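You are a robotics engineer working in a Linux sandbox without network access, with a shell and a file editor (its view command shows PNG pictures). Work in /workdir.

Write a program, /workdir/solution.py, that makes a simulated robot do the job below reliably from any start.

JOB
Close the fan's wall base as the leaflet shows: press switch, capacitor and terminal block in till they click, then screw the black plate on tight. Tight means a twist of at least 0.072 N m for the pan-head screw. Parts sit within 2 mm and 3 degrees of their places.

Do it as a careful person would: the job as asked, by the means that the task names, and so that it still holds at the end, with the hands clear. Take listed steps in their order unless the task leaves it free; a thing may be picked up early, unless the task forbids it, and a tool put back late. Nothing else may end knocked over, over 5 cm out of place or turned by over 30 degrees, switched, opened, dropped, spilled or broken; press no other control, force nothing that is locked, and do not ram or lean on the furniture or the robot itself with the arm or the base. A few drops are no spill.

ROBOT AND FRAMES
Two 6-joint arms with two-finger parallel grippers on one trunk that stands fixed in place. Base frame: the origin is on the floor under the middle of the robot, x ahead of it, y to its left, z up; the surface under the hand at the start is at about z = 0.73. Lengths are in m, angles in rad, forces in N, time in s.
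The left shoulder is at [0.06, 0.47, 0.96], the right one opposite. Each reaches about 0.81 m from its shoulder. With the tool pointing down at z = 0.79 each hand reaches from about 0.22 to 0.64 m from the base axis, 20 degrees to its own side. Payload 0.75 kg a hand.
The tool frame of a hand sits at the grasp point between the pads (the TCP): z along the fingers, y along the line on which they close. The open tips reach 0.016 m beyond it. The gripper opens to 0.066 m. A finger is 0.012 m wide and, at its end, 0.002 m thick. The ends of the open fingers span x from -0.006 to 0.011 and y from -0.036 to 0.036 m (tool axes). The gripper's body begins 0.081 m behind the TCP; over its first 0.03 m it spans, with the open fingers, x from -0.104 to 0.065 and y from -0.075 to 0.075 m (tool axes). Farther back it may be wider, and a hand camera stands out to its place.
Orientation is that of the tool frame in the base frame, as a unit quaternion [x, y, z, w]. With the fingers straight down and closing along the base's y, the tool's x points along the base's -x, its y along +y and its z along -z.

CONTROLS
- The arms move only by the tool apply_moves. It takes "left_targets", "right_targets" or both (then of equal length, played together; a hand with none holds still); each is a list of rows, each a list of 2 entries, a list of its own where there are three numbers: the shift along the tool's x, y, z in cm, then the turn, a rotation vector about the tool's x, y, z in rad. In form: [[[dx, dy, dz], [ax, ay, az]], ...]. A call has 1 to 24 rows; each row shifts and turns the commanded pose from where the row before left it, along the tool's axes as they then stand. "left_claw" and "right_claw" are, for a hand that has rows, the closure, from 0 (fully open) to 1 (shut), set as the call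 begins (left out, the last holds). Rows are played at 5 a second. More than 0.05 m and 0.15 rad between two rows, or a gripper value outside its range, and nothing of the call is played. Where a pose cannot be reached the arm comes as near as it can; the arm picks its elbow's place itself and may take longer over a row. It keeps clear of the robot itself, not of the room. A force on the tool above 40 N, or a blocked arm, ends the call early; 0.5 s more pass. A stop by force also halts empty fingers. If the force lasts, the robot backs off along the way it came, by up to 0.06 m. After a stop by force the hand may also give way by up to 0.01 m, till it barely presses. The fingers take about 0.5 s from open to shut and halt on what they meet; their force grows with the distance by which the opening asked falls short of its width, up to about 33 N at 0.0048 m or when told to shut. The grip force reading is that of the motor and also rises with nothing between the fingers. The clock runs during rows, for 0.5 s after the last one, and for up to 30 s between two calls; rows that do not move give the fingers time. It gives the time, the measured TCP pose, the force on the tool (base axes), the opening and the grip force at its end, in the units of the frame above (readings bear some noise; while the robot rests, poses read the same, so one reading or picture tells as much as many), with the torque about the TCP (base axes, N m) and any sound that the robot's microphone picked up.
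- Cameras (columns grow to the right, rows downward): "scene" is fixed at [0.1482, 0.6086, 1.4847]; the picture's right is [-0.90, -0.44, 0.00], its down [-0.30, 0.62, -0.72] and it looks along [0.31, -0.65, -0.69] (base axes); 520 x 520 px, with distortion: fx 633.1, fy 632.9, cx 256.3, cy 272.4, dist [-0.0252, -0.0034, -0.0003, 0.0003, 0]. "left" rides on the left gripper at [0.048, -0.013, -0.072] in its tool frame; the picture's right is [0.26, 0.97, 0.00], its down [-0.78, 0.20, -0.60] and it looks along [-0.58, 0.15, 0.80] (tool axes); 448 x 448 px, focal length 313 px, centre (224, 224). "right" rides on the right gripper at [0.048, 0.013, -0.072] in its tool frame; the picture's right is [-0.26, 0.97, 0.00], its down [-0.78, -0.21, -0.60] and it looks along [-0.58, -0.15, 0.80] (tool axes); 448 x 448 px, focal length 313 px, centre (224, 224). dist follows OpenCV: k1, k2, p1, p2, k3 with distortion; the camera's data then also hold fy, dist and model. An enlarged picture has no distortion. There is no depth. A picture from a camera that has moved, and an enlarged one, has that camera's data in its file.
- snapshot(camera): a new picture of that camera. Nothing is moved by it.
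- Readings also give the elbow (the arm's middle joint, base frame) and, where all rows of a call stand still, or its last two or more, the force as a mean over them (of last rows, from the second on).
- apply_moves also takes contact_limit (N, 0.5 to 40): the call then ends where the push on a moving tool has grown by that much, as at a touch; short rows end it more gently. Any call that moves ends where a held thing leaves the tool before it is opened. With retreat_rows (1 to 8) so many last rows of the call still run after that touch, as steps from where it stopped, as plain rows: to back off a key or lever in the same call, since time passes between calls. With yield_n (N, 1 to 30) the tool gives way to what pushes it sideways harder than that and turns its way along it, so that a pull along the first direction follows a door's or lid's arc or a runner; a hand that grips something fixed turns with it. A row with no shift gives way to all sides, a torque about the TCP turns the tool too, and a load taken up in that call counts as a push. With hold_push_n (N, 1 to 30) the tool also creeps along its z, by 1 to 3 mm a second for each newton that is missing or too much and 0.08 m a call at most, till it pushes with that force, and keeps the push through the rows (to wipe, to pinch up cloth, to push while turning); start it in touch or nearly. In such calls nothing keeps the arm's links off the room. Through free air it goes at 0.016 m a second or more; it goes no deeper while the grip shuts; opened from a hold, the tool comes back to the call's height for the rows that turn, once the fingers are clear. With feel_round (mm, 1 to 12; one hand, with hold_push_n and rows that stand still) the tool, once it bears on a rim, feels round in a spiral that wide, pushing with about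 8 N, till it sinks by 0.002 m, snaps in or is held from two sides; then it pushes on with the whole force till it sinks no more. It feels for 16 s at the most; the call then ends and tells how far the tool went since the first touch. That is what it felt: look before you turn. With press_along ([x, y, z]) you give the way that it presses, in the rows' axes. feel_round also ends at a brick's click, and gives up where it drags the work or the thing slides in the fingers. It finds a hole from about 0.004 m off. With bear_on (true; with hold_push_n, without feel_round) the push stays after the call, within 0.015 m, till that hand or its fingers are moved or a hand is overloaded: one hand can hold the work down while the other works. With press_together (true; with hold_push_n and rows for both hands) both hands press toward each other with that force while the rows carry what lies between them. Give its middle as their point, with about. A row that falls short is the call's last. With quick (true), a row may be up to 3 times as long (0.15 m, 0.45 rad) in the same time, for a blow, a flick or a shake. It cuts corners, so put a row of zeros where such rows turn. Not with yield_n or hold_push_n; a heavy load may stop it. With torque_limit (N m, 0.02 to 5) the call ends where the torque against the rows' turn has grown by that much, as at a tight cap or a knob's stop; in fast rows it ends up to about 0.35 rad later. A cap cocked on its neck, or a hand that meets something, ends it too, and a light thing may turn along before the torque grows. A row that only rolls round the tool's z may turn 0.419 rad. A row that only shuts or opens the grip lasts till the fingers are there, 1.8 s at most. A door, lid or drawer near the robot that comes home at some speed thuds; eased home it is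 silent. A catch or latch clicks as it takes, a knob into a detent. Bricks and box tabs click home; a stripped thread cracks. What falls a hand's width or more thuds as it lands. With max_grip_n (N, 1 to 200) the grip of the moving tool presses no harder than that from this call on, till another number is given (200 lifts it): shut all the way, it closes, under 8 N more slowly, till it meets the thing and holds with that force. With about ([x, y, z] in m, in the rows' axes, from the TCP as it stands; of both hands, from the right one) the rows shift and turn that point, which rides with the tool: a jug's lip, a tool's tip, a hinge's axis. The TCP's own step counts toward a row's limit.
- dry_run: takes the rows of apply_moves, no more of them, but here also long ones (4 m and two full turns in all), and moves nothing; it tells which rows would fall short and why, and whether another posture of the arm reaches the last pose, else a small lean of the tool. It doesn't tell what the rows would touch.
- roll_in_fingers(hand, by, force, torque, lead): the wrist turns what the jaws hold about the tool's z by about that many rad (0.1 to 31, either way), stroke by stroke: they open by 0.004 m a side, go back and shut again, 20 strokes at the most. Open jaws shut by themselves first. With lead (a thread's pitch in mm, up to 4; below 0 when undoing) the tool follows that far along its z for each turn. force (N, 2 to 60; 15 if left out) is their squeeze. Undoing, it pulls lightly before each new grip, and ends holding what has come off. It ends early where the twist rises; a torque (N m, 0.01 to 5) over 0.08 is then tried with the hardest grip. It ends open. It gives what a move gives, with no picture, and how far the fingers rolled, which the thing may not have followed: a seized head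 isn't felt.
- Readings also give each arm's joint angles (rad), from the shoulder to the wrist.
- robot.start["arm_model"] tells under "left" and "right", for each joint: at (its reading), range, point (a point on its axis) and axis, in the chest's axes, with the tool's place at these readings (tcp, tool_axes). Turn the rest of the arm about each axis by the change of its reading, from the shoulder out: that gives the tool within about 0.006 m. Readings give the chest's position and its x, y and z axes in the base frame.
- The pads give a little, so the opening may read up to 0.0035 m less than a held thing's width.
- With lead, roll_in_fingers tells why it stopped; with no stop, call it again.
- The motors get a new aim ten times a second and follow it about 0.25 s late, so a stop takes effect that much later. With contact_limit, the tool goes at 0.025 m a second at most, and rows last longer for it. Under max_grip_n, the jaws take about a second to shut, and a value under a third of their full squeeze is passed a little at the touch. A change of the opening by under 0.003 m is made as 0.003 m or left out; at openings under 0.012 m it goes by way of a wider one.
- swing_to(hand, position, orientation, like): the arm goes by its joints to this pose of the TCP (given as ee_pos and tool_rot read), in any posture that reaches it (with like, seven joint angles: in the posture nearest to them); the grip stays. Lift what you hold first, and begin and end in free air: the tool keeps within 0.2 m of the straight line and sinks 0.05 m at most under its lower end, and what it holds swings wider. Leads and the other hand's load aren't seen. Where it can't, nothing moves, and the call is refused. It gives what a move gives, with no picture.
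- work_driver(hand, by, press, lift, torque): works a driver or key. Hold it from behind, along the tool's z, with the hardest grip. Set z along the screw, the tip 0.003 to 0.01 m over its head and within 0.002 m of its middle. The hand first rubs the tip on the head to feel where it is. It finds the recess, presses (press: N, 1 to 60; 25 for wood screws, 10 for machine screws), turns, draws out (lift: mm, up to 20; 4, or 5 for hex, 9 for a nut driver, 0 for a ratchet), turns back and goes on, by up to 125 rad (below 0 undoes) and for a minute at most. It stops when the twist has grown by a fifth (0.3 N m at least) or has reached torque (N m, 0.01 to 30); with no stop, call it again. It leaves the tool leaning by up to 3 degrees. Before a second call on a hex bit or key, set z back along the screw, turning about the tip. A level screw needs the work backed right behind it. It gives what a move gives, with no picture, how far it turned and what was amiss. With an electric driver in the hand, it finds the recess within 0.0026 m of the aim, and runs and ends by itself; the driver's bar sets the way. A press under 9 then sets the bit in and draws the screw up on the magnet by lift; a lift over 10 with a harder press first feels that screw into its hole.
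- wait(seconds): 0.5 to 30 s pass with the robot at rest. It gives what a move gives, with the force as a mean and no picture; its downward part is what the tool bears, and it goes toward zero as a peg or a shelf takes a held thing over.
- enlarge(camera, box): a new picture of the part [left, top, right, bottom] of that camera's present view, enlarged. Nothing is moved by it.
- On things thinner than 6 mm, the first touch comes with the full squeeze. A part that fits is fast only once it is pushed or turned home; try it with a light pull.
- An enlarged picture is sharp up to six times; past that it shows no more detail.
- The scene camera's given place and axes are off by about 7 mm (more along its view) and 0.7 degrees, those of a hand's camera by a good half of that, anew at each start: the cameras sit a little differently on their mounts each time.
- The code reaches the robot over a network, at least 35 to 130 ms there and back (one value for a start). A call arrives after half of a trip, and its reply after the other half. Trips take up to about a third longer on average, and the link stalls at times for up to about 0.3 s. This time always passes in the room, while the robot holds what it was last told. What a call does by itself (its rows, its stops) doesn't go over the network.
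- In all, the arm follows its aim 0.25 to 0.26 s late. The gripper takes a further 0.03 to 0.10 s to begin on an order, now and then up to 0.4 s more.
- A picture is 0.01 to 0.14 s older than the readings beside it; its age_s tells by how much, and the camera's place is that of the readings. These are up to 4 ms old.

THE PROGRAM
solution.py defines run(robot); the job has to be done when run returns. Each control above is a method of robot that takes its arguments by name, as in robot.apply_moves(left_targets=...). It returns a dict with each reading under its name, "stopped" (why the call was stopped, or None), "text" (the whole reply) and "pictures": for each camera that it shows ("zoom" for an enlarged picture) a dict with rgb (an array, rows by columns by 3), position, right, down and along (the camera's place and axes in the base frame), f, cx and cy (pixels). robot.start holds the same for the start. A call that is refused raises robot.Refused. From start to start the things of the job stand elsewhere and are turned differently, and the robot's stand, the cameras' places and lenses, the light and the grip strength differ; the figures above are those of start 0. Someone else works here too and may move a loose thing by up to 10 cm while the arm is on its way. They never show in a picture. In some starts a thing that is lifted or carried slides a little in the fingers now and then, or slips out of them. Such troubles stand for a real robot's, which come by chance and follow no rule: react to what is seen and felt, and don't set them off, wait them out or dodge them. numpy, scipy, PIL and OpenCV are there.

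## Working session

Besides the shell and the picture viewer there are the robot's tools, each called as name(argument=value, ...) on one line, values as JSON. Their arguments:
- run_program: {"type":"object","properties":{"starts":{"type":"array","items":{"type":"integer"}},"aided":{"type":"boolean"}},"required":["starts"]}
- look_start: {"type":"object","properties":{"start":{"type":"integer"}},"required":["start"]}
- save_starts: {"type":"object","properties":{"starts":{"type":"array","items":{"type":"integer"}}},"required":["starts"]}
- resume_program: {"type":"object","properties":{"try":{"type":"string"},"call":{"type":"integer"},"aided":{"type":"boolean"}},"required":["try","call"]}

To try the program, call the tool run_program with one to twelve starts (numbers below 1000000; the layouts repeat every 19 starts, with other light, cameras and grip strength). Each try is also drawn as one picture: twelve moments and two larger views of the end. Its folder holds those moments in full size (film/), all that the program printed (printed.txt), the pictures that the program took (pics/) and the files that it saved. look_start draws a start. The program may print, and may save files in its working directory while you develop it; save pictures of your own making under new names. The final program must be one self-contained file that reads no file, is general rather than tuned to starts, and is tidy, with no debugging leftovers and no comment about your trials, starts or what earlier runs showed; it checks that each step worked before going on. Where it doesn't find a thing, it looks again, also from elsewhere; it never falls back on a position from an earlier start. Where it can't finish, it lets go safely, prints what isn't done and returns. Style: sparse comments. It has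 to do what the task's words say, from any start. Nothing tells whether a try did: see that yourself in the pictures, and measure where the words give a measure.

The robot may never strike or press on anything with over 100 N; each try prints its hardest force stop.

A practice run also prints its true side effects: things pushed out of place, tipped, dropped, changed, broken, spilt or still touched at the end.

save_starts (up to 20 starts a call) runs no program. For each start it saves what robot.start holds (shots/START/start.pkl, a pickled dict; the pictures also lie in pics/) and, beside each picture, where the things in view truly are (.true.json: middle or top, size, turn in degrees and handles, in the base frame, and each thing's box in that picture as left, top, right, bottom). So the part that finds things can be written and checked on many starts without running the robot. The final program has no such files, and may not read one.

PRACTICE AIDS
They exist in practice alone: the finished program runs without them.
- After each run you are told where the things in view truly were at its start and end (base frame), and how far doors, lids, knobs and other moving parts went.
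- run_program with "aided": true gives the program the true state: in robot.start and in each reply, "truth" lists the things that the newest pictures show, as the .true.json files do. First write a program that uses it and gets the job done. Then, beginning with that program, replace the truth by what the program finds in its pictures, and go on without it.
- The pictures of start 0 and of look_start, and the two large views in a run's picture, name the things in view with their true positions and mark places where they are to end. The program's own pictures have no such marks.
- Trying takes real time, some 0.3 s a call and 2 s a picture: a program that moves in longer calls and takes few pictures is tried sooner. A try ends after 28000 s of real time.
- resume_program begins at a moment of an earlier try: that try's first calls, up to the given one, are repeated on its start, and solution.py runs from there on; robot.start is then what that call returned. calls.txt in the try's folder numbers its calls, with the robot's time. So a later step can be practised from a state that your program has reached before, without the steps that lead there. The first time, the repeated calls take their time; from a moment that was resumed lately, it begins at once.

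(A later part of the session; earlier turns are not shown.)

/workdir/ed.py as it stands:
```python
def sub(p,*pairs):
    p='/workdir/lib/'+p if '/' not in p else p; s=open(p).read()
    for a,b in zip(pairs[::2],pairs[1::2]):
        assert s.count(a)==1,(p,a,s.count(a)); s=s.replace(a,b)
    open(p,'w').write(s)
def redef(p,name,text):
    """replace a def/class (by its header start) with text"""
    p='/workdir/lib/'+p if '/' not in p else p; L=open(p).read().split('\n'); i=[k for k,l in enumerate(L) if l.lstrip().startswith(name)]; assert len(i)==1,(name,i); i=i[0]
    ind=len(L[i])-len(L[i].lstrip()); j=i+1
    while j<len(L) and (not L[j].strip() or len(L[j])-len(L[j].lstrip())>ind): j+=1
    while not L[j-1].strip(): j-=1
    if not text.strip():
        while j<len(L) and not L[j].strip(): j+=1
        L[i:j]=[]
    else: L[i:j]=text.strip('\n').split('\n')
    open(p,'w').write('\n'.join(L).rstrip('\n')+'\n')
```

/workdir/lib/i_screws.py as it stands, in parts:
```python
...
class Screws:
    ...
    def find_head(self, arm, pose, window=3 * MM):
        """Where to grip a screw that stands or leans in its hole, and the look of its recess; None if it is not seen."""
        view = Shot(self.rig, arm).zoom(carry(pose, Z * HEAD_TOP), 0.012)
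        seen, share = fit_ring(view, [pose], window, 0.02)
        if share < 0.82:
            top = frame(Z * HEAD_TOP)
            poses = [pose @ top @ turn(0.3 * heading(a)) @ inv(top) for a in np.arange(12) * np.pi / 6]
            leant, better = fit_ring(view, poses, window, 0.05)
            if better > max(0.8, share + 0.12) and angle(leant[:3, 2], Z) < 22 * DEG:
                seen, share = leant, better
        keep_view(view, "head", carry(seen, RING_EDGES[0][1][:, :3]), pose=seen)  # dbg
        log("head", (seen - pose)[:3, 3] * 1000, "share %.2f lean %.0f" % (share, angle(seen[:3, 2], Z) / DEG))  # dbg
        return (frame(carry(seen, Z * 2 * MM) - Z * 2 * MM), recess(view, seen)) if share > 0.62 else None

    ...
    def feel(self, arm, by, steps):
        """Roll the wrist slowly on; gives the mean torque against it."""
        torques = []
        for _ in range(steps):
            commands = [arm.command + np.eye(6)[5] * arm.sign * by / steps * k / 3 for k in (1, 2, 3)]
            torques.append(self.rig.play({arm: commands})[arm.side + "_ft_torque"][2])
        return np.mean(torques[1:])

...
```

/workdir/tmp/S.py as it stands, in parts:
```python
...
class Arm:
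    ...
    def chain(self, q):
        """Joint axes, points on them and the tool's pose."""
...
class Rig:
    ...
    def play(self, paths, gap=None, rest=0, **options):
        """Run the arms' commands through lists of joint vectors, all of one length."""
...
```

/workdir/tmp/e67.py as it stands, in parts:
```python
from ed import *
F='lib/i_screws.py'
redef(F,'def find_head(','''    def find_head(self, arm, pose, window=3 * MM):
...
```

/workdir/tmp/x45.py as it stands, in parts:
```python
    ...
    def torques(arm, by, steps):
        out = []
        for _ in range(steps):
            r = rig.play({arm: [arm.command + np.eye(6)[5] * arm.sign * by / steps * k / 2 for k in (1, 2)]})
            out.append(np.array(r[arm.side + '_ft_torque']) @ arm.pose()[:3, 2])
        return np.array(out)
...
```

```bash
cd /workdir; cat lib/f_rig.py; cat tmp/dv.py tmp/full.py
```

```text
# The robot: moving, looking, and calibrating both arms on the housing

ARM_SPREAD = np.r_[0.025, 0.02, 0.03, 0.05, 0.035, 0.07, 0, 0.001, 0.001, 0.004, 0.004, 0.01,
                   np.full(3, 0.3 * MM), np.full(3, 0.003), 1.5 * MM]
JITTER = np.repeat([[0.4 * MM, 0.0015, 0.1 * MM, 0.002], [0.4 * MM, 0.0015, 0.1 * MM, 0.0003]], 3, 1)
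HOUSING, BOARD = 0, 1
STILL = [[0, 0, 0], [0, 0, 0]]


def parking(arm):
    return frame((0.34, -0.4 * arm.sign, 0.99), leaning(0.25 * arm.sign, 0))


class Shot:
    """The pictures that a hand's camera takes from one place."""

    def __init__(self, rig, arm):
        rig.refresh()
        rig.stale = True
        self.robot, self.arm, self.q, self.gap = rig.robot, arm, arm.q.copy(), arm.gap
        self.tool = arm.pose()
        self.views = []

    def add(self, picture):
        view = View(picture, self.tool @ self.arm.lens(), self.arm.white)
        view.hide_fingers(self.tool, self.gap, 0.7 * MM)
        self.views.append(view)
        return view

    def whole(self):
        return self.add(self.robot.snapshot(camera=self.arm.side)["pictures"][self.arm.side])

    def zoom(self, point, radius):
        v = carry(inv(self.tool @ self.arm.lens()), point)
        f = self.arm.f / max(v[2], 0.02)
        half = int(np.clip(radius * f, 38, 224))
        left, top = (int(c) for c in np.clip(224 + f * v[:2] - half, 0, 448 - 2 * half))
        reply = self.robot.enlarge(camera=self.arm.side, box=[left, top, left + 2 * half, top + 2 * half])
        return self.add(reply["pictures"]["zoom"])

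    def place(self, tool):
        self.tool = tool
        for view in self.views:
            view.pose = tool @ self.arm.lens()


class Rig:
    def __init__(self, robot):
        self.robot = robot
        self.left, self.right = self.arms = Arm("left", robot.start), Arm("right", robot.start)
        self.places = np.array([(0.5, -0.1, 0.0)] * 2)
        self.doubt = np.diag(np.r_[ARM_SPREAD, ARM_SPREAD, np.zeros(6)] ** 2)
        self.unsettle(0.1, 0.2, MM)
        self.world = World()
        self.clicked = self.stale = False

    @property
    def housing(self):
        return flat_frame(*self.places[HOUSING])

    @property
    def board(self):
        return flat_frame(*self.places[BOARD])

    def other(self, arm):
        return self.right if arm is self.left else self.left

    def take(self, reply):
        for arm in self.arms:
            arm.read(reply)
        self.stale = False
        self.clicked |= bool(re.search(r"heard:.*(snap|click)", reply["text"]))
        return reply

    def swing(self, arm, command):
        T = arm.chain(command)[2]
        self.take(self.robot.swing_to(hand=arm.side, position=T[:3, 3].tolist(), like=np.insert(command, 2, 0).tolist(),
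                                      orientation=Rotation.from_matrix(T[:3, :3]).as_quat().tolist()))
        arm.command = command

    def reset(self, arm):
        """Give an arm a known command where it stands."""
        arm.drift = np.zeros(6)
        try:
            self.swing(arm, arm.aim(arm.q))
        except self.robot.Refused:
            arm.command = arm.q.copy()
        arm.lead = np.zeros(6)

    def play(self, paths, gap=None, rest=0, **options):
        """Run the arms' commands through lists of joint vectors, all of one length."""
        rows = {arm: [] for arm in paths}
        for commands in zip(*paths.values()):
            n = max(arm.rows_to(command) for arm, command in zip(paths, commands))
            for arm, command in zip(paths, commands):
                poses = [arm.chain(c)[2] for c in np.linspace(arm.command, command, n + 1)]
                steps = [twist(inv(a) @ b).reshape(2, 3) * [[100], [1]] for a, b in zip(poses, poses[1:])]
                rows[arm] += np.round(steps, 8).tolist()
                arm.command, arm.lead = command, arm.lead + command - arm.command
        for arm in paths:
            rows[arm] += [STILL] * rest
            if gap is not None:
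                arm.squeezing = gap == 0
                options[arm.side + "_claw"] = float(np.clip(1 - gap / WIDEST, 0, 1))
        for i in range(0, len(rows[arm]), 24):
            reply = self.take(self.robot.apply_moves(**{a.side + "_targets": r[i:i + 24] for a, r in rows.items()}, **options))
            if reply["stopped"] or "out of reach" in reply["text"]:
                for arm in paths:
                    log("stop", arm.side, arm.q, arm.force, twist(arm.pose()), "apart %.0f room %.0f" % (self.apart(arm, arm.q) / MM, self.clearance(arm, arm.q) / MM))  # dbg
                    self.reset(arm)
                raise Trouble(f"a move was stopped: {reply['stopped'] or 'out of reach'}")
        return reply

    @staticmethod
    def commands(arm, course):
        """Commands that lead an arm along a course of readings, and the way each joint goes last."""
        commands, way, mark = [], np.zeros(6), arm.q.copy()
        for q in course:
            going = abs(q - mark) > 0.0008
            way, mark = np.where(going, np.sign(q - mark), way), np.where(going, q, mark)
            commands.append(np.where(way != 0, arm.aim(q, way), arm.command))
        return commands, way

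    def follow(self, arm, course, free=True, **options):
        commands, way = self.commands(arm, course)
        reply = self.play({arm: commands}, **options)
        arm.lead = np.where(way != 0, way * arm.band(arm.q), arm.lead)
        arm.learn(0.55 * free)
        return reply

    def glide(self, arm, T, pace=20 * MM, **options):
        """Move the tool straight to a pose, at a pace per row."""
        here = arm.pose()
        step = twist(inv(here) @ T)
        n = 1 + int(max(norm(step[:3]) / pace, norm(step[3:]) / 0.1))
        return self.follow(arm, [arm.joints(blend(here, T, (i + 1) / n)) for i in range(n)], **options)

    def shift(self, arm, by, rows=1, free=True, **options):
        """Shift the command without turning it, which the arm follows most finely."""
        T, q, band = moved(arm.chain(arm.command)[2], arm.errors[18] * Z), arm.q, arm.band(arm.q)
        commands = [arm.solve(moved(T, by * (i + 1) / rows)) for i in range(rows)]
        if np.isnan(commands).any():
            raise Trouble(f"a place is beyond the {arm.side} arm's reach")
        lead = arm.lead + commands[-1] - arm.command
        reply = self.play({arm: commands}, **options)
        gone = arm.q - q - CREEP * np.clip(lead, -band, band)
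        lead = np.clip(lead - (arm.q - q), -band, band)
        arm.lead = np.where(abs(gone) > 0.001, lead + np.clip(abs(gone) / 0.004, 0.5, 1) * (np.sign(gone) * band - lead), lead)
        arm.learn(0.6 * free)
        return reply

    def creep(self, arm, step, point=TIP, **options):
        by = arm.shift_for(step, point)
        return self.shift(arm, by, 1 + int(norm(by) / (3 * MM)), rest=1, **options)

    def refresh(self):
        """Read the arms anew if they had time to creep."""
        if self.stale:
            self.take(self.robot.wait(seconds=0.5))

    def settle(self, arm, goal, point=TIP, within=0.6 * MM, tries=8, height=0.5):
        """Bring a point of the tool to a place close by, a miss in z weighed by height. Gives the miss that is left."""
        self.refresh()
        for left in range(tries, -1, -1):
            miss = goal - carry(arm.pose(), point)
            off = norm(miss * (1, 1, height))
            if off < within * (1 + 0.1 * (tries - left)) or not left:
                log("settle %d off %.1f" % (tries - left, off / MM)) if tries > 3 else None  # dbg
                return off
            self.creep(arm, 0.9 * miss, point)
            FORCES.append(norm(arm.force))  # dbg
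            if norm(arm.force) > 28:
                log("blocked", arm.side, arm.q, arm.force, miss * 1000, "apart %.0f room %.0f" % (self.apart(arm, arm.q) / MM, self.clearance(arm, arm.q) / MM))  # dbg
                self.reset(arm)
                raise Trouble(f"the {arm.side} hand is blocked")

    def lower(self, arm, goal, point=TIP, within=0.8 * MM):
        """Bring a point of the tool straight down to a goal."""
        for height in (22, 16, 10, 5, 2):
            if carry(arm.pose(), point)[2] > goal[2] + (height + 2) * MM:
                self.settle(arm, goal + Z * height * MM, point, within * (1.2 + height / 10), 2)
        return self.settle(arm, goal, point, within)

    def alight(self, arm, goal, point=TIP):
        """Set a point of the tool down at a goal, or on what stops it just above, without dragging it. Gives the miss."""
        for _ in range(4):
            self.lower(arm, goal + Z * 3.5 * MM, point, 0.6 * MM)
            self.creep(arm, goal - carry(arm.pose(), point), point, free=False)
            short = (carry(arm.pose(), point) - goal)[2]
            if short > 0.5 * MM:
                self.creep(arm, -Z * min(short, 2 * MM), point, free=False)
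            miss = carry(arm.pose(), point) - goal
            log("alight %.1f" % (short / MM), miss * 1000)  # dbg
            if norm(miss[:2]) < 1.3 * MM:
                break
        return miss

    def descend(self, arm, goal, point):
        """Creep down toward a goal with a light push, which is taken back if something bars the way. Gives the place reached."""
        places, commands = [carry(arm.pose(), point)], [arm.command]
        while places[-1][2] > goal[2] + 0.5 * MM and len(places) < 9:
            self.creep(arm, np.clip(goal - places[-1], np.array((-0.7, -0.7, -2.2)) * MM, 0.7 * MM), point, free=False)
            places.append(carry(arm.pose(), point))
            commands.append(arm.command)
            if len(places) > 2 and (places[-3] - places[-1])[2] < 0.7 * MM:
                self.play({arm: [commands[-3]]})
                break
        log("   descend", np.array(places)[:, 2] * 1000 - goal[2] * 1000, (places[-1] - goal)[:2] * 1000, arm.force)  # dbg
        return places[-1]

    def lean_on(self, arm, forces, point=TIP, start=None, rows=3):
        """Bear on what the tool touches with about these forces, one after the other."""
        q, commands = arm.q if start is None else start, [arm.command]
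        for force in np.atleast_2d(forces):
            commands += list(np.linspace(commands[-1], arm.bearing(q, force, point), rows + 1)[1:])
        reply = self.play({arm: commands[1:]}, rest=1)
        arm.lead = np.clip(commands[-1] - arm.aim(arm.q), -arm.band(q), arm.band(q))
        return reply

    def wiggle(self, arm, push, point, start, sideways):
        """Bear down and nudge to all sides, so that a held thing finds its seat."""
        self.lean_on(arm, [sideways * heading(a) - Z * push for a in np.arange(9) * np.pi / 4] + [-Z * push], point, start, 2)

    def feel_round(self, arm, push, width):
        """Bear down and feel round in a spiral till the held thing sinks into its place, then ease off."""
        down = -arm.chain(arm.command)[2][2, :3]
        rows = {arm.side + "_targets": [STILL] * 6}
        self.take(self.robot.apply_moves(**rows, hold_push_n=push, feel_round=width / MM, press_along=down.tolist()))
        log("felt", arm.force, "gap %.1f" % (arm.gap / MM))  # dbg
        self.reset(arm)

    def jaws(self, arm, gap, **options):
        return self.play({arm: [arm.command]}, gap=gap, rest=2, **options)

    def find_lens(self, arm, picture):
        """Place a hand's camera on its gripper by the outline of the open fingers. Tells if they were seen well."""
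        view, edges = View(picture, from_twist(np.array(MOUNTS[arm.side]))), finger_edges(arm.gap)
        T, _, share = fit(lambda *_: [("dark", edges)], [view], np.eye(4), spread_of(3 * MM, 0.007),
                          np.array([2, 1.5, 1, 0.6, 0.4, 0.3]) * MM, match_fingers(view, edges))
        log("lens", arm.side, twist(T) * 1000, share)  # dbg
        if share > max(arm.lens_match, 0.5):
            arm.mount, arm.lens_match = inv(T) @ view.pose, share
        return arm.lens_match > 0.85

    def state(self):
        return np.r_[self.left.errors, self.right.errors, self.places.ravel()]

    def sighted(self, arm, q, which, x):
        """A thing's pose in an arm's camera under a state; its slope by the state, and the scatter about it."""
        first = 19 * self.arms.index(arm)
        own = np.r_[first:first + 19, np.arange(3) + 38 + 3 * which]
        middle = frame(Z * 0.05 * (which == HOUSING))

        def seen(v):
            camera = arm.pose(q, v[:19]) @ from_twist(v[22:28]) @ arm.lens(v[:19])
            return inv(camera) @ flat_frame(*v[19:22]) @ middle @ from_twist(v[28:]) @ inv(middle)

        v = np.r_[x[own], np.zeros(12)]
        T, J = seen(v), np.zeros((6, len(x)))
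        slope = np.array([twist(inv(T) @ seen(v + d)) for d in np.eye(len(v)) * 1e-4]).T / 1e-4
        J[:, own] = slope[:, :22]
        return T, J, slope[:, 22:] * JITTER[which] ** 2 @ slope[:, 22:].T

    def register(self, shot, edges, which=HOUSING):
        """Fit the housing or the board in a shot, and correct its place and the arm's model. Tells if it was seen."""
        shot.place(shot.arm.pose(shot.q))
        _, J, scatter = self.sighted(shot.arm, shot.q, which, self.state())
        expected, spread = flat_frame(*self.places[which]), J @ self.doubt @ J.T + scatter
        unsure = np.sqrt(np.trace(spread[:2, :2]) + 0.01 * spread[5, 5])
        guess = find_shell(shot.views[0], expected, spread, unsure) if which == HOUSING and unsure > 4 * MM else None
        reaches = [r * MM for r in (7, 5, 4, 3, 2.5, 2, 1.5, 1, 0.7, 0.5) if r * MM < 3 * unsure + MM]
        T, information, share = fit(edges, shot.views, expected, spread, reaches, guess)
        surprise = twist(inv(expected) @ T)
        odd = np.sqrt(surprise @ np.linalg.solve(spread, surprise))
        log("register", shot.arm.side, which, "unsure %.1f share %.2f odd %.1f" % (unsure / MM, share, odd))  # dbg
        if share < 0.5 or odd > 7:
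            return False
        noise = np.linalg.inv(information + np.eye(6))
        self.sightings.append((shot.arm, shot.q, which, inv(shot.views[0].pose) @ T, noise))
        self.adjust()
        shot.place(flat_frame(*self.places[which]) @ inv(T) @ shot.tool)
        if len(self.sightings) > 14:
            self.unsettle(0, 0)
        return True

    def adjust(self):
        """Solve for the arms' errors and the places from the sightings since the things last moved."""
        x0, doubt = self.prior
        x = self.state()
        for _ in range(3):
            slopes, misses, noises = [], [], []
            for arm, q, which, seen, noise in self.sightings:
                T, J, scatter = self.sighted(arm, q, which, x)
                slopes.append(J)
                misses.append(twist(inv(T) @ seen))
                noises.append(noise + scatter)
            J = np.vstack(slopes)
            gain = doubt @ J.T @ np.linalg.inv(J @ doubt @ J.T + block_diag(*noises))
            step = x0 + gain @ (np.concatenate(misses) + J @ (x - x0)) - x
            x = x + step
            if abs(step).max() < 0.003:
                break
        self.left.errors, self.right.errors, self.places = x[:19], x[19:38], x[38:].reshape(2, 3)
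        self.doubt = doubt - gain @ J @ doubt

    def unsettle(self, shift, turn, play=0.0):
        """Allow for the board having slid with the housing, and for the housing's play in its cradle."""
        self.doubt = (self.doubt + self.doubt.T) / 2
        self.doubt[38:, 38:] += np.kron(np.ones((2, 2)), np.diag([shift, shift, turn]) ** 2)
        self.doubt[38:41, 38:41] += np.diag([play, play, play / 0.1]) ** 2
        self.prior, self.sightings = (self.state(), self.doubt), []

    def apart(self, arm, q):
        """The room between an arm at these readings and the other arm."""
        other = self.other(arm)
        own, others = (np.vstack([a.limbs(j), carry(a.pose(j), BULK)]) for a, j in ((arm, q), (other, other.q)))
        return norm(own[:, None] - others).min() - 0.07

    def clearance(self, arm, q):
        """The room between an arm at these readings and all else."""
        T = arm.pose(q)
        room = [self.world.room(T[None], arm.gap)[0], self.world.above(arm.limbs(q), True).min() - 0.04, self.apart(arm, q)]
        if arm.held is not None:
            room.append(self.world.above(carry(T, arm.held), True).min())
        return min(room)

    def draw_apart(self):
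        """Move the hands away from each other if they are close."""
        for arm in sorted(self.arms * 2, key=lambda arm: -arm.pose()[2, 3]):
            if self.apart(arm, arm.q) < 0:
                self.reset(arm)
                goals = [moved(arm.pose(), 0.04 * unit(way)) for way in box((-1, 0, 1), (-1, 0, 1), (0, 1))]
                rooms = [self.clearance(arm, arm.joints(T)) if arm.slack(T) > 0 else -1 for T in goals]
                self.glide(arm, goals[np.argmax(rooms)], pace=8 * MM)

    def leg(self, arm, start, goal):
        """A free course of readings, raised at the shoulder where it has to be; None if there is none."""
        n = 5 + int(abs(goal - start).max() / 0.1)
        share = np.arange(1, n + 1) / n
        ends = self.clearance(arm, start), self.clearance(arm, goal)
        needed = np.minimum(0.025, np.minimum(ends[0] + 0.04 * share, ends[1] + 0.04 * (1 - share)) - 2 * MM)
        direct = start + share[:, None] * (goal - start)
        for rise in (0, 0.08, 0.16, 0.3, 0.5):
            lift = rise * np.eye(6)[1]
            if all(self.clearance(arm, q - lift) >= need for q, need in zip(direct, needed)):
                return list(direct) if rise == 0 else [start - lift, *(direct - lift), goal - lift / 2, goal]
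        return None

    def route(self, arm, goal):
        """A course of readings to a goal, if need be by way of the parking place."""
        course, via = self.leg(arm, arm.q, goal), arm.joints(parking(arm))
        if course is None:
            first, second = self.leg(arm, arm.q, via), self.leg(arm, via, goal)
            course = first and second and first + second
        if course is None:
            raise Trouble(f"the {arm.side} arm finds no free way")
        return course

    def travel(self, arm, T, **options):
        if self.apart(arm, arm.joints(T)) < 0.03:
            self.park(self.other(arm))
        self.reset(arm)
        self.follow(arm, self.route(arm, arm.joints(T)), **options)

    def rise(self, arm, height=0.045, pace=10 * MM):
        """Lift the tool, as straight up as the arm's reach allows."""
        T = arm.pose()
        inward = unit((arm.shoulder - T[:3, 3]) * (1, 1, 0))
        ways = [moved(T, height * (Z + k * inward)) for k in (0, 0.2, 0.5)] + [moved(T, Z * height / 2)]
        self.glide(arm, next((way for way in ways if arm.slack(way) > 0), T), pace=pace, rest=1)

    def park(self, arm):
        if norm(twist(inv(parking(arm)) @ arm.pose())) > 0.05:
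            self.travel(arm, parking(arm))

    def shadow(self, arm, target, sights):
        """Which sights to a target pass through a hand."""
        points = carry(inv(arm.pose()), target - sights[:, None] * np.arange(10, 160, 8)[:, None] * MM) - TIP
        return ((abs(points[..., 2] + 0.1) < 0.105) & (norm(points[..., :2]) < 0.015 - 0.7 * points[..., 2])).any(1)

    def vantage(self, arm, target, distance, side=(0, 0, 1), roll=None, avoid=(), pixel=(215, 190)):
        """The way to a place where the camera sees a target from about the given side, not along earlier sights."""
        sights = np.array([-Z] + [heading(a) * np.sin(b) - Z * np.cos(b)
                                  for b in np.arange(10, 71, 10) * DEG for a in np.arange(0, 360, 20) * DEG])
        cost = angle(-sights, np.array(side, float)) + sum(2 * np.maximum(0, 0.6 - angle(sights, sight)) for sight in avoid)
        cost += 2 * (self.world.hides(target, sights) | self.shadow(self.other(arm), target, sights))
        grids = np.meshgrid(range(len(sights)), np.arange(0, 360, 15) * DEG, (0, 0.04, 0.08, 0.14))
        k, rolls, farther = (grid.ravel() for grid in grids)
        right = unit(np.cross(sights[k], np.c_[np.cos(rolls), np.sin(rolls), 0 * rolls]))
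        T = np.tile(np.eye(4), (len(k), 1, 1))
        T[:, :3, :3] = np.stack([right, np.cross(sights[k], right), sights[k]], -1)
        T[:, :3, 3] = target - (distance + farther)[:, None] * sights[k]
        T = T @ from_twist(np.array([0, 0, 0, pixel[1] - 224, 224 - pixel[0], 0]) / 313) @ inv(arm.lens())
        slack, q = arm.slack(T), arm.solve(T)
        cost = cost[k] + 8 * farther + 0.05 * np.nan_to_num(abs(q - arm.q).sum(1)) - np.minimum(slack, 0.25)
        others = carry(self.other(arm).pose(), BULK)
        cost += 3 * (norm(carry(T, np.outer((0, -0.1), Z))[:, :, None] - others).min((1, 2)) < 0.13)
        if roll is not None:
            cost += 0.5 * abs(wrap(rolls - roll))
        for k in np.argsort(cost + 100 * (slack < 0.08))[:1200]:
            if slack[k] >= 0.08 and self.clearance(arm, q[k] - arm.errors[:6]) > 0.02:
                try:
                    return self.route(arm, arm.joints(T[k]))
                except Trouble:
                    continue
        raise OutOfReach(f"the {arm.side} camera cannot be brought to look")

    def look(self, arm, target, distance, **wishes):
        self.follow(arm, self.vantage(arm, target, distance, **wishes), gap=None if arm.held is not None else WIDEST, rest=2)
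        return Shot(self, arm)
IMS=[]
def peek(rig,P,tag,r=0.02,move=None,arm=None,d=(0.17,0.21,0.25,0.3)):
    arm=arm or rig.right
    if move is not None:
        for dist in d:
            try: rig.look(arm,P,dist,side=move); break
            except Trouble: pass
    s=Shot(rig,arm); v=s.zoom(P,r); keep(rig,s,tag)
    im=overlay(v,k=1); im=(255*(im/255.)**.7).astype(np.uint8); cv2.putText(im,tag,(5,20),0,.7,(255,0,0),2); IMS.append(im); return s
def truth(rig,near=None):
    for t in SPY[0].truth or []:
        if 'screw' in str(t.get('name')) and 'driver' not in str(t.get('name')): log('   truth',t)
def run(robot):
    LOGF[0]=open('out.txt','w'); robot=Spy(robot); job=restore(robot) if STATE else Job(robot)
    try: main(robot,job,job.rig)
    except (Exception, Quit):
        import traceback; log(traceback.format_exc())
    finally:
        if IMS: sheet('sheet.png',IMS,3 if len(IMS)<10 else 4)
        pickle.dump(KEPT,open('log.pkl','wb')); log('end',robot.n,robot.time)
UNTIL = None
def brief():
    T = SPY[0].truth or []
    return '; '.join('%s %s y%d t%d' % (t['name'].split()[-1], np.round(np.array(t.get('centre', t.get('top', (0, 0, 0)))) * 1000).astype(int).tolist(), t.get('yaw', 0), t.get('tilt', 0)) for t in T if any(k in t['name'] for k in ('head screw', 'switch', 'capac', 'terminal', 'plate', 'housing', 'base')))
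def main(robot, job, rig):
    VERBOSE[0] = True
    LIMIT[0] = 4600
    first = getattr(job, 'step_no', 0)
    for i, (name, step, looker) in enumerate(job.steps()):
        if i < first: continue
        t0 = time.process_time()
        log('=== STEP', i, name, 'call', robot.n, 'time', robot.time)
        ok = job.attempt(name, step, looker)
        log('=== DONE' if ok else '=== FAILED', i, name, 'cpu %.0f rss %d' % (time.process_time() - t0, rss()), brief())
        if not ok: break
        job.step_no = i + 1
        save(job, 's%02d' % (i + 1))
        pickle.dump(KEPT, open('log%02d.pkl' % i, 'wb')); KEPT.clear()
        if UNTIL is not None and i >= UNTIL: return
    job.attempt("clearing the hands", job.regroup, None)
    log('twists', job.screws.twists)
    log('forces', np.percentile(FORCES, (50, 90, 99, 100)))
```

```bash
cd /workdir; cat > tmp/e69.py <<'EOF'
from ed import *
f='lib/i_screws.py'
sub(f,'''            torques.append(self.rig.play({arm: commands})[arm.side + "_ft_torque"][2])
''','''            reply = self.rig.play({arm: commands})
            torques.append(-arm.chain(arm.q)[2][:3, 2] @ reply[arm.side + "_ft_torque"])
        log("   feel", np.array(torques) * 1000)  # dbg
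''',
'if share > 0.62 else None','if share > 0.68 else None',
'< 22 * DEG','< 24 * DEG')
EOF
PYTHONPATH=. python tmp/e69.py; cp solution.py tmp/diag22.py; cat solution.py | tail -40; cat lib/h_hand.py
```

```text
import numpy as np
def show(r):
    print(r["time"], r["left_ee_pos"], r["left_tool_rot"], r["left_joint angles"], r["left_contact_force"], r["left_ft_torque"], r["left_finger_gap"])
def truth(robot):
    print([(t["name"][-8:], t["centre"], t["yaw"]) for t in robot.snapshot(camera="scene").get("truth", []) if "centre" in t and any(k in t["name"] for k in ("plate", "board", "screw"))])
def run(robot):
    show(robot.start); truth(robot); robot.snapshot(camera="left")
    for i in range(4):
        r = robot.apply_moves(left_targets=[[[0, 0, 0], [0, 0, -0.34]]] * 4); show(r)
        print([l for l in r["text"].splitlines() if not l.startswith(("left_", "right_", "chest", "time", "truth"))])
        truth(robot); robot.snapshot(camera="left")
# Picking up and putting down

OPENING = 9 * MM
EMPTY = 1.5 * MM


class Hand:
    """Handles the small things with the left arm."""

    def __init__(self, bench):
        self.bench, self.rig, self.arm = bench, bench.rig, bench.rig.left
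        self.thing = self.hold = None
        self.misses = []

    def ease(self, tools, widths, give, among=True):
        """How easy these grips are, if the fingers may stay higher by some give: 1 at best, below 0 where one cannot be had."""
        ease = np.full(len(tools), -1.0)
        k = np.nonzero(among & (tools[:, 2, 2] < -0.55))[0]
        slack = np.minimum(self.arm.slack(tools[k]), self.arm.slack(moved(tools[k], Z * 0.045))) - 0.03
        for width in np.unique(widths[k[slack > 0]]):
            chosen = (slack > 0) & (widths[k] == width)
            T = tools[k[chosen]]
            ends, rest = self.rig.world.rooms(T, width + OPENING)
            wider = self.rig.world.above(carry(T, finger_points(width + OPENING + 5 * MM)[0]), False).min(1)
            margins = slack[chosen] / 0.15, (ends + give) / (2.5 * MM - 0.7 * give), (rest - 3 * MM) / (8 * MM)
            least = np.minimum(np.min(margins, 0), 1)
            ease[k[chosen]] = least * np.where(least > 0, (1 - 0.3 * (wider < -give)) * (0.85 - 0.15 * T[:, 2, 2]), 1)
        for miss in self.misses:
            alike = (norm(tools[:, :3, 3] - miss[:3, 3]) < 0.015) & ((tools[:, :3, :3] * miss[:3, :3]).sum((1, 2)) > 2.9)
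            ease[alike & (ease > 0)] *= 0.3
        return ease

    def ease_at(self, kind, pose, among=True):
        """The ease of each of a kind's own grips on a thing at a pose."""
        off_centre = norm(carry(kind.grips, TIP[None] - BITE * Z)[:, 0]) * (kind is not SCREW)
        return self.ease(pose @ kind.grips, kind.widths, kind.give, among) * (1 - off_centre / 0.06)

    def pinch(self, thing):
        """A rough grip from whatever side is free, good enough to move a thing elsewhere; its width and its ease."""
        corners = carry(thing.pose, thing.kind.corners) - thing.place
        height = max(corners[:, 2].max() - 8 * MM, -MM)
        corners, grips = corners[corners[:, 2] > height - 5 * MM], []
        for a, aside in itertools.product(np.arange(0, 180, 10) * DEG, (0, 0.3, -0.3)):
            span = corners @ heading(a)
            spot = heading(a) * (span.max() + span.min()) / 2 + heading(a + np.pi / 2) * aside * thing.kind.reach + Z * height
            grips += [(*grip, 1 - abs(aside)) for grip in grips_round(heading(a), Z, np.ptp(span), [thing.place + spot])]
        tools, widths, centred = (np.array(column) for column in zip(*grips))
        ease = self.ease(tools, widths, thing.kind.give, widths < WIDEST - OPENING)
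        k = np.argmax(ease * centred / widths)
        return inv(thing.pose) @ tools[k], widths[k], ease[k]

    def clearings(self):
        """Some free, level places where a thing can be put down and taken anew."""
        world = self.rig.world
        spots = np.array([(x, y, 0) for x in np.arange(0.3, 0.62, 0.02) for y in np.arange(0.12, 0.44, 0.02)])
        rings = spots[:, None] + np.vstack([drum(r, (0,), n=20) for r in (0, 8, 17, 27)])
        levels = world.level(rings, world.wide)
        spots[:, 2] = levels[:, 0]
        board = carry(inv(self.rig.board), spots) / MM
        safe = np.where(spots[:, 2] > TABLE + MM, board[:, 1] < 370, spots[:, 1] < self.bench.home[1, 3] + 0.5)
        flat = (np.ptp(world.level(rings), axis=1) < MM) & (levels.max(1) < spots[:, 2] + MM)
        spots = spots[flat & safe & (spots[:, 2] < TABLE + 0.012)]
        around = spots[:, None] + np.vstack([drum(r, (0,)) for r in (45, 70, 110)])
        crowd = np.maximum(0, world.level(around, world.wide) - spots[:, 2:])
        chosen = []
        for spot in spots[np.argsort(crowd.mean(1) + 0.03 * norm(spots - (0.45, 0.25, TABLE)))]:
            if len(chosen) < 3 and all(norm(spot - other) > 0.07 for other in chosen):
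                chosen.append(spot)
        return chosen

    def plan(self, thing, goals, content):
        """The thing's pose, a grip on it, where to put it on the way to a goal (None if nowhere), and how easy that is."""
        kind = thing.kind
        poses = [thing.pose @ spin for spin in (kind.spins if kind is SCREW and abs(thing.pose[2, 2]) > 0.9 else kind.spins[:1])]
        eases = np.array([self.ease_at(kind, pose) for pose in poses])
        here, spin = eases.max(0), eases.argmax(0)
        last = kind.fitting * np.max([self.ease_at(kind, goal, kind.fitting > 0) for goal in goals], 0)
        options = [(np.minimum(here, last), None)]
        if options[0][0].max() < content:
            stages = []
            for spot, (release, rest), yaw in itertools.product(self.clearings(), kind.rests, np.arange(0, 360, 20) * DEG):
                put, lying = (moved(turn(Z * yaw) @ T, spot - Z * carry(T, kind.corners)[:, 2].min()) for T in (release, rest))
                stages += [(put @ s, lying @ s) for s in (kind.spins if kind is not SCREW else kind.spins[:1])]
            takes = [self.ease_at(kind, lying, last > 0) for _, lying in stages]
            onward = np.array([np.minimum(take, last).max() for take in takes])
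            for (put, _), value in zip(stages, onward):
                if value > 0:
                    options.append((0.5 * np.minimum(np.minimum(here, self.ease_at(kind, put, here > 0)), value), put))
            if max(value.max() for value, _ in options) <= 0:
                options += [(0.2 * np.minimum(here, self.ease_at(kind, put, here > 0)), put) for put, _ in stages]
        values, put = max(options, key=lambda option: option[0].max())
        k = values.argmax()
        log("plan", kind.name, "direct %.2f chosen %.2f here %.2f last %.2f" % (options[0][0].max(), values[k], here.max(), last.max()),  # dbg
            "lean %.0f" % (np.arccos(np.clip(-(poses[spin[k]] @ kind.grips[k])[2, 2], -1, 1)) / DEG), None if put is None else twist(put))  # dbg
        return poses[spin[k]], k, put, values[k]

    def pick(self, thing, pose, grip, width, rough=False):
        rig, arm, kind = self.rig, self.arm, thing.kind
        rig.travel(arm, moved(pose @ grip, Z * 0.045), gap=width + OPENING)
        rig.glide(arm, moved(pose @ grip, Z * (kind.reach + 0.006)), pace=10 * MM, rest=1)
        shot = Shot(self.rig, arm)
        spread = spread_along(pose, np.eye(4), (2 * MM, 2 * MM, 0.8 * MM, 0.01, 0.01, 0.03))
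        seen, _, share = kind.refine([shot.zoom(pose[:3, 3], 1.5 * kind.size)], pose, spread, 4 * MM)
        keep(rig, shot, "pregrasp", kind=kind.name, pose=seen)  # dbg
        log("pregrasp", (seen - pose)[:3, 3] * 1000, "share %.2f" % share)  # dbg
        if share < 0.35:
            raise Trouble(f"the {kind.name} is not where it was")
        tool = moved(pose @ grip, (seen - pose)[:3, 3] * (1, 1, 0))
        self.misses.append(tool)
        deeper, margin = (1.5 * MM, -0.3 * MM) if kind is SCREW else (0, 0.3 * MM)
        tool = tool @ frame(Z * deeper)
        tool = moved(tool, Z * np.clip(margin - rig.world.rooms(tool[None], width + OPENING)[0][0], 0, kind.give + deeper + MM))
        miss = norm(rig.alight(arm, carry(tool, TIP)) * (1, 1, 0.65)) if kind is SCREW else rig.lower(arm, carry(tool, TIP))
        if miss > 3 * MM:
            raise Trouble(f"the fingers do not get round the {kind.name}")
        rig.jaws(arm, 0.0)
        log("grip %.1f of %.1f" % (arm.gap / MM, width / MM), (carry(arm.pose(), TIP) - carry(tool, TIP)) * 1000)  # dbg
        if not (EMPTY if rough else width - 4 * MM) < arm.gap < width + 3 * MM:
            raise Trouble(f"the fingers did not close on the {kind.name}")
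        self.thing, self.hold = thing, inv(arm.pose()) @ moved(pose, (seen - pose)[:3, 3])
        self.hold[1, 3] = inv(grip)[1, 3]
        self.bench.loose.remove(thing)
        self.bench.chart()
        rig.rise(arm)
        arm.held = carry(self.hold, kind.corners)
        if not rough:
            self.check_hold()
            self.misses.pop()

    def check_hold(self):
        """Measure how the thing sits in the fingers. Too little of a screw shows there, so it is only felt."""
        arm, kind = self.arm, self.thing.kind
        if arm.gap < 6 * MM:
            raise Trouble(f"the {kind.name} has slipped")
        if kind is SCREW:
            return
        shot = Shot(self.rig, arm)
        pose = shot.tool @ self.hold
        view = shot.zoom(pose[:3, 3], 1.3 * kind.size)
        spread = spread_along(pose, shot.tool, (2 * MM, 0.4 * MM, 2 * MM, 0.03, 0.1, 0.04))
        seen, _, share = kind.refine([view], pose, spread, 4 * MM)
        if share < 0.6:
            log("hold doubtful %.2f" % share)  # dbg
            slid = kind.search_in_fingers([view], pose, shot.tool, spread)
            seen, share = max((seen, share), slid, key=lambda result: result[1])
        keep(self.rig, shot, "hold", kind=kind.name, pose=seen)  # dbg
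        log("hold", twist(inv(shot.tool) @ seen @ inv(self.hold))[3:] / DEG, ((inv(shot.tool) @ seen) - self.hold)[:3, 3] * 1000, "share %.2f gap %.1f" % (share, arm.gap / MM))  # dbg
        if share < 0.35:
            raise Trouble(f"the {kind.name} has slipped")
        self.hold = inv(shot.tool) @ seen
        arm.held = carry(self.hold, kind.corners)

    def bring(self, pose, rise):
        """Carry the thing to some height over a pose, and look at it there."""
        self.rig.travel(self.arm, moved(pose, Z * max(rise + 0.015, 0.045)) @ inv(self.hold))
        self.rig.glide(self.arm, moved(pose, Z * rise) @ inv(self.hold), pace=10 * MM, rest=1)
        self.check_hold()
        self.check_room(pose)

    def check_room(self, pose):
        tool = pose @ inv(self.hold)
        ends, rest = self.rig.world.rooms(tool[None], self.arm.gap)
        log("bring slack %.2f ends %.1f rest %.1f" % (self.arm.slack(tool), ends[0] / MM, rest[0] / MM))  # dbg
        if self.arm.slack(tool) < 0 or ends[0] < -4 * MM or rest[0] < -2 * MM:
            raise Trouble(f"the {self.thing.kind.name} has shifted in the fingers")

    def let_go(self):
        rig, arm = self.rig, self.arm
        pose = arm.pose() @ self.hold
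        rig.jaws(arm, arm.gap + OPENING)
        thing, self.thing, arm.held = self.thing, None, None
        thing.pose = pose
        rig.rise(arm, pace=8 * MM)
        return thing

    def put_down(self, pose):
        self.bring(pose, 0.012)
        self.rig.glide(self.arm, moved(pose, Z * 0.008) @ inv(self.hold))
        self.rig.lower(self.arm, pose[:3, 3], self.hold[:3, 3], 1.5 * MM)
        self.bench.loose.insert(0, self.let_go())
        self.bench.chart()

    def lay_aside(self):
        """Lay the thing down on a clearing, however it sits in the fingers."""
        rig, arm, tools, merits = self.rig, self.arm, [], []
        here, corners = arm.pose(), carry(self.hold, self.thing.kind.corners)
        solid = np.vstack([corners, finger_points(arm.gap)[0], BODY])
        for spot, yaw, righting in itertools.product(self.clearings(), np.arange(-180, 180, 15) * DEG, (0, 0.4, 0.8)):
            tool = turn(Z * yaw) @ turn(righting * np.cross(Z, here[:3, 2])) @ here
            tools.append(moved(tool, spot + Z * MM - np.r_[carry(tool, TIP)[:2], carry(tool, solid)[:, 2].min()]))
            fall = carry(tools[-1], corners)[:, 2].min() - spot[2]
            merits.append((1 - 0.05 * abs(yaw) - 0.1 * righting) / (1 + fall / 0.01))
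        tools = np.reshape(tools, (-1, 4, 4))
        slack = np.minimum(arm.slack(tools), arm.slack(moved(tools, Z * 0.045)))
        ease = np.minimum(np.minimum(slack / 0.2, rig.world.room(tools, arm.gap + OPENING) / (5 * MM) + 1), 1) * merits
        if arm.gap < EMPTY or ease.max(initial=0) <= 0:
            raise Trouble(f"the {self.thing.kind.name} cannot be laid down")
        log("lay aside", twist(tools[ease.argmax()]), ease.max())  # dbg
        rig.travel(arm, moved(tools[ease.argmax()], Z * 0.045))
        rig.glide(arm, tools[ease.argmax()], pace=6 * MM, free=False)
        self.bench.loose.insert(0, self.let_go())
        self.bench.chart()

    def move_away(self, thing):
        """Take a thing in any grip and lay it on a clearing."""
        grip, width, ease = self.pinch(thing)
        if ease > 0:
            self.pick(thing, thing.pose, grip, width, rough=True)
            self.lay_aside()

    def get_free(self):
        """After a mishap: lay down what is still held."""
        if self.thing is not None and self.arm.gap > EMPTY:
            self.bench.lost = carry(self.arm.pose(), TIP)
            self.rig.rise(self.arm)
            self.lay_aside()
        self.forget()

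    def forget(self):
        """Note where the thing was lost."""
        if self.thing is not None:
            self.bench.mislay(self.thing.kind, carry(self.arm.pose(), TIP))
        self.thing = self.arm.held = None

    def fetch(self, kind, goals):
        """Take up a thing of a kind in a grip that lets it be fitted at one of the goals."""
        for content in (0.5, 0.15, 0.15, 0.02, 0.02, 0.02):
            thing = self.bench.find(kind)
            pose, k, put, ease = self.plan(thing, goals(), content)
            if ease < min(content, 0.1) and self.pinch(thing)[2] > max(3 * ease, 0):
                log("pinch")  # dbg
                self.move_away(thing)
            elif ease <= 0:
                self.bench.loose.append(self.bench.loose.pop(self.bench.loose.index(thing)))
                raise Trouble(f"the {kind.name} cannot be gripped where it lies")
            else:
                self.pick(thing, pose, kind.grips[k], kind.widths[k])
                if put is None:
                    return max(goals(), key=lambda goal: self.ease_at(kind, goal, np.arange(len(kind.grips)) == k)[k])
                self.put_down(put)
        raise Trouble(f"the {kind.name} cannot be turned upright")
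```

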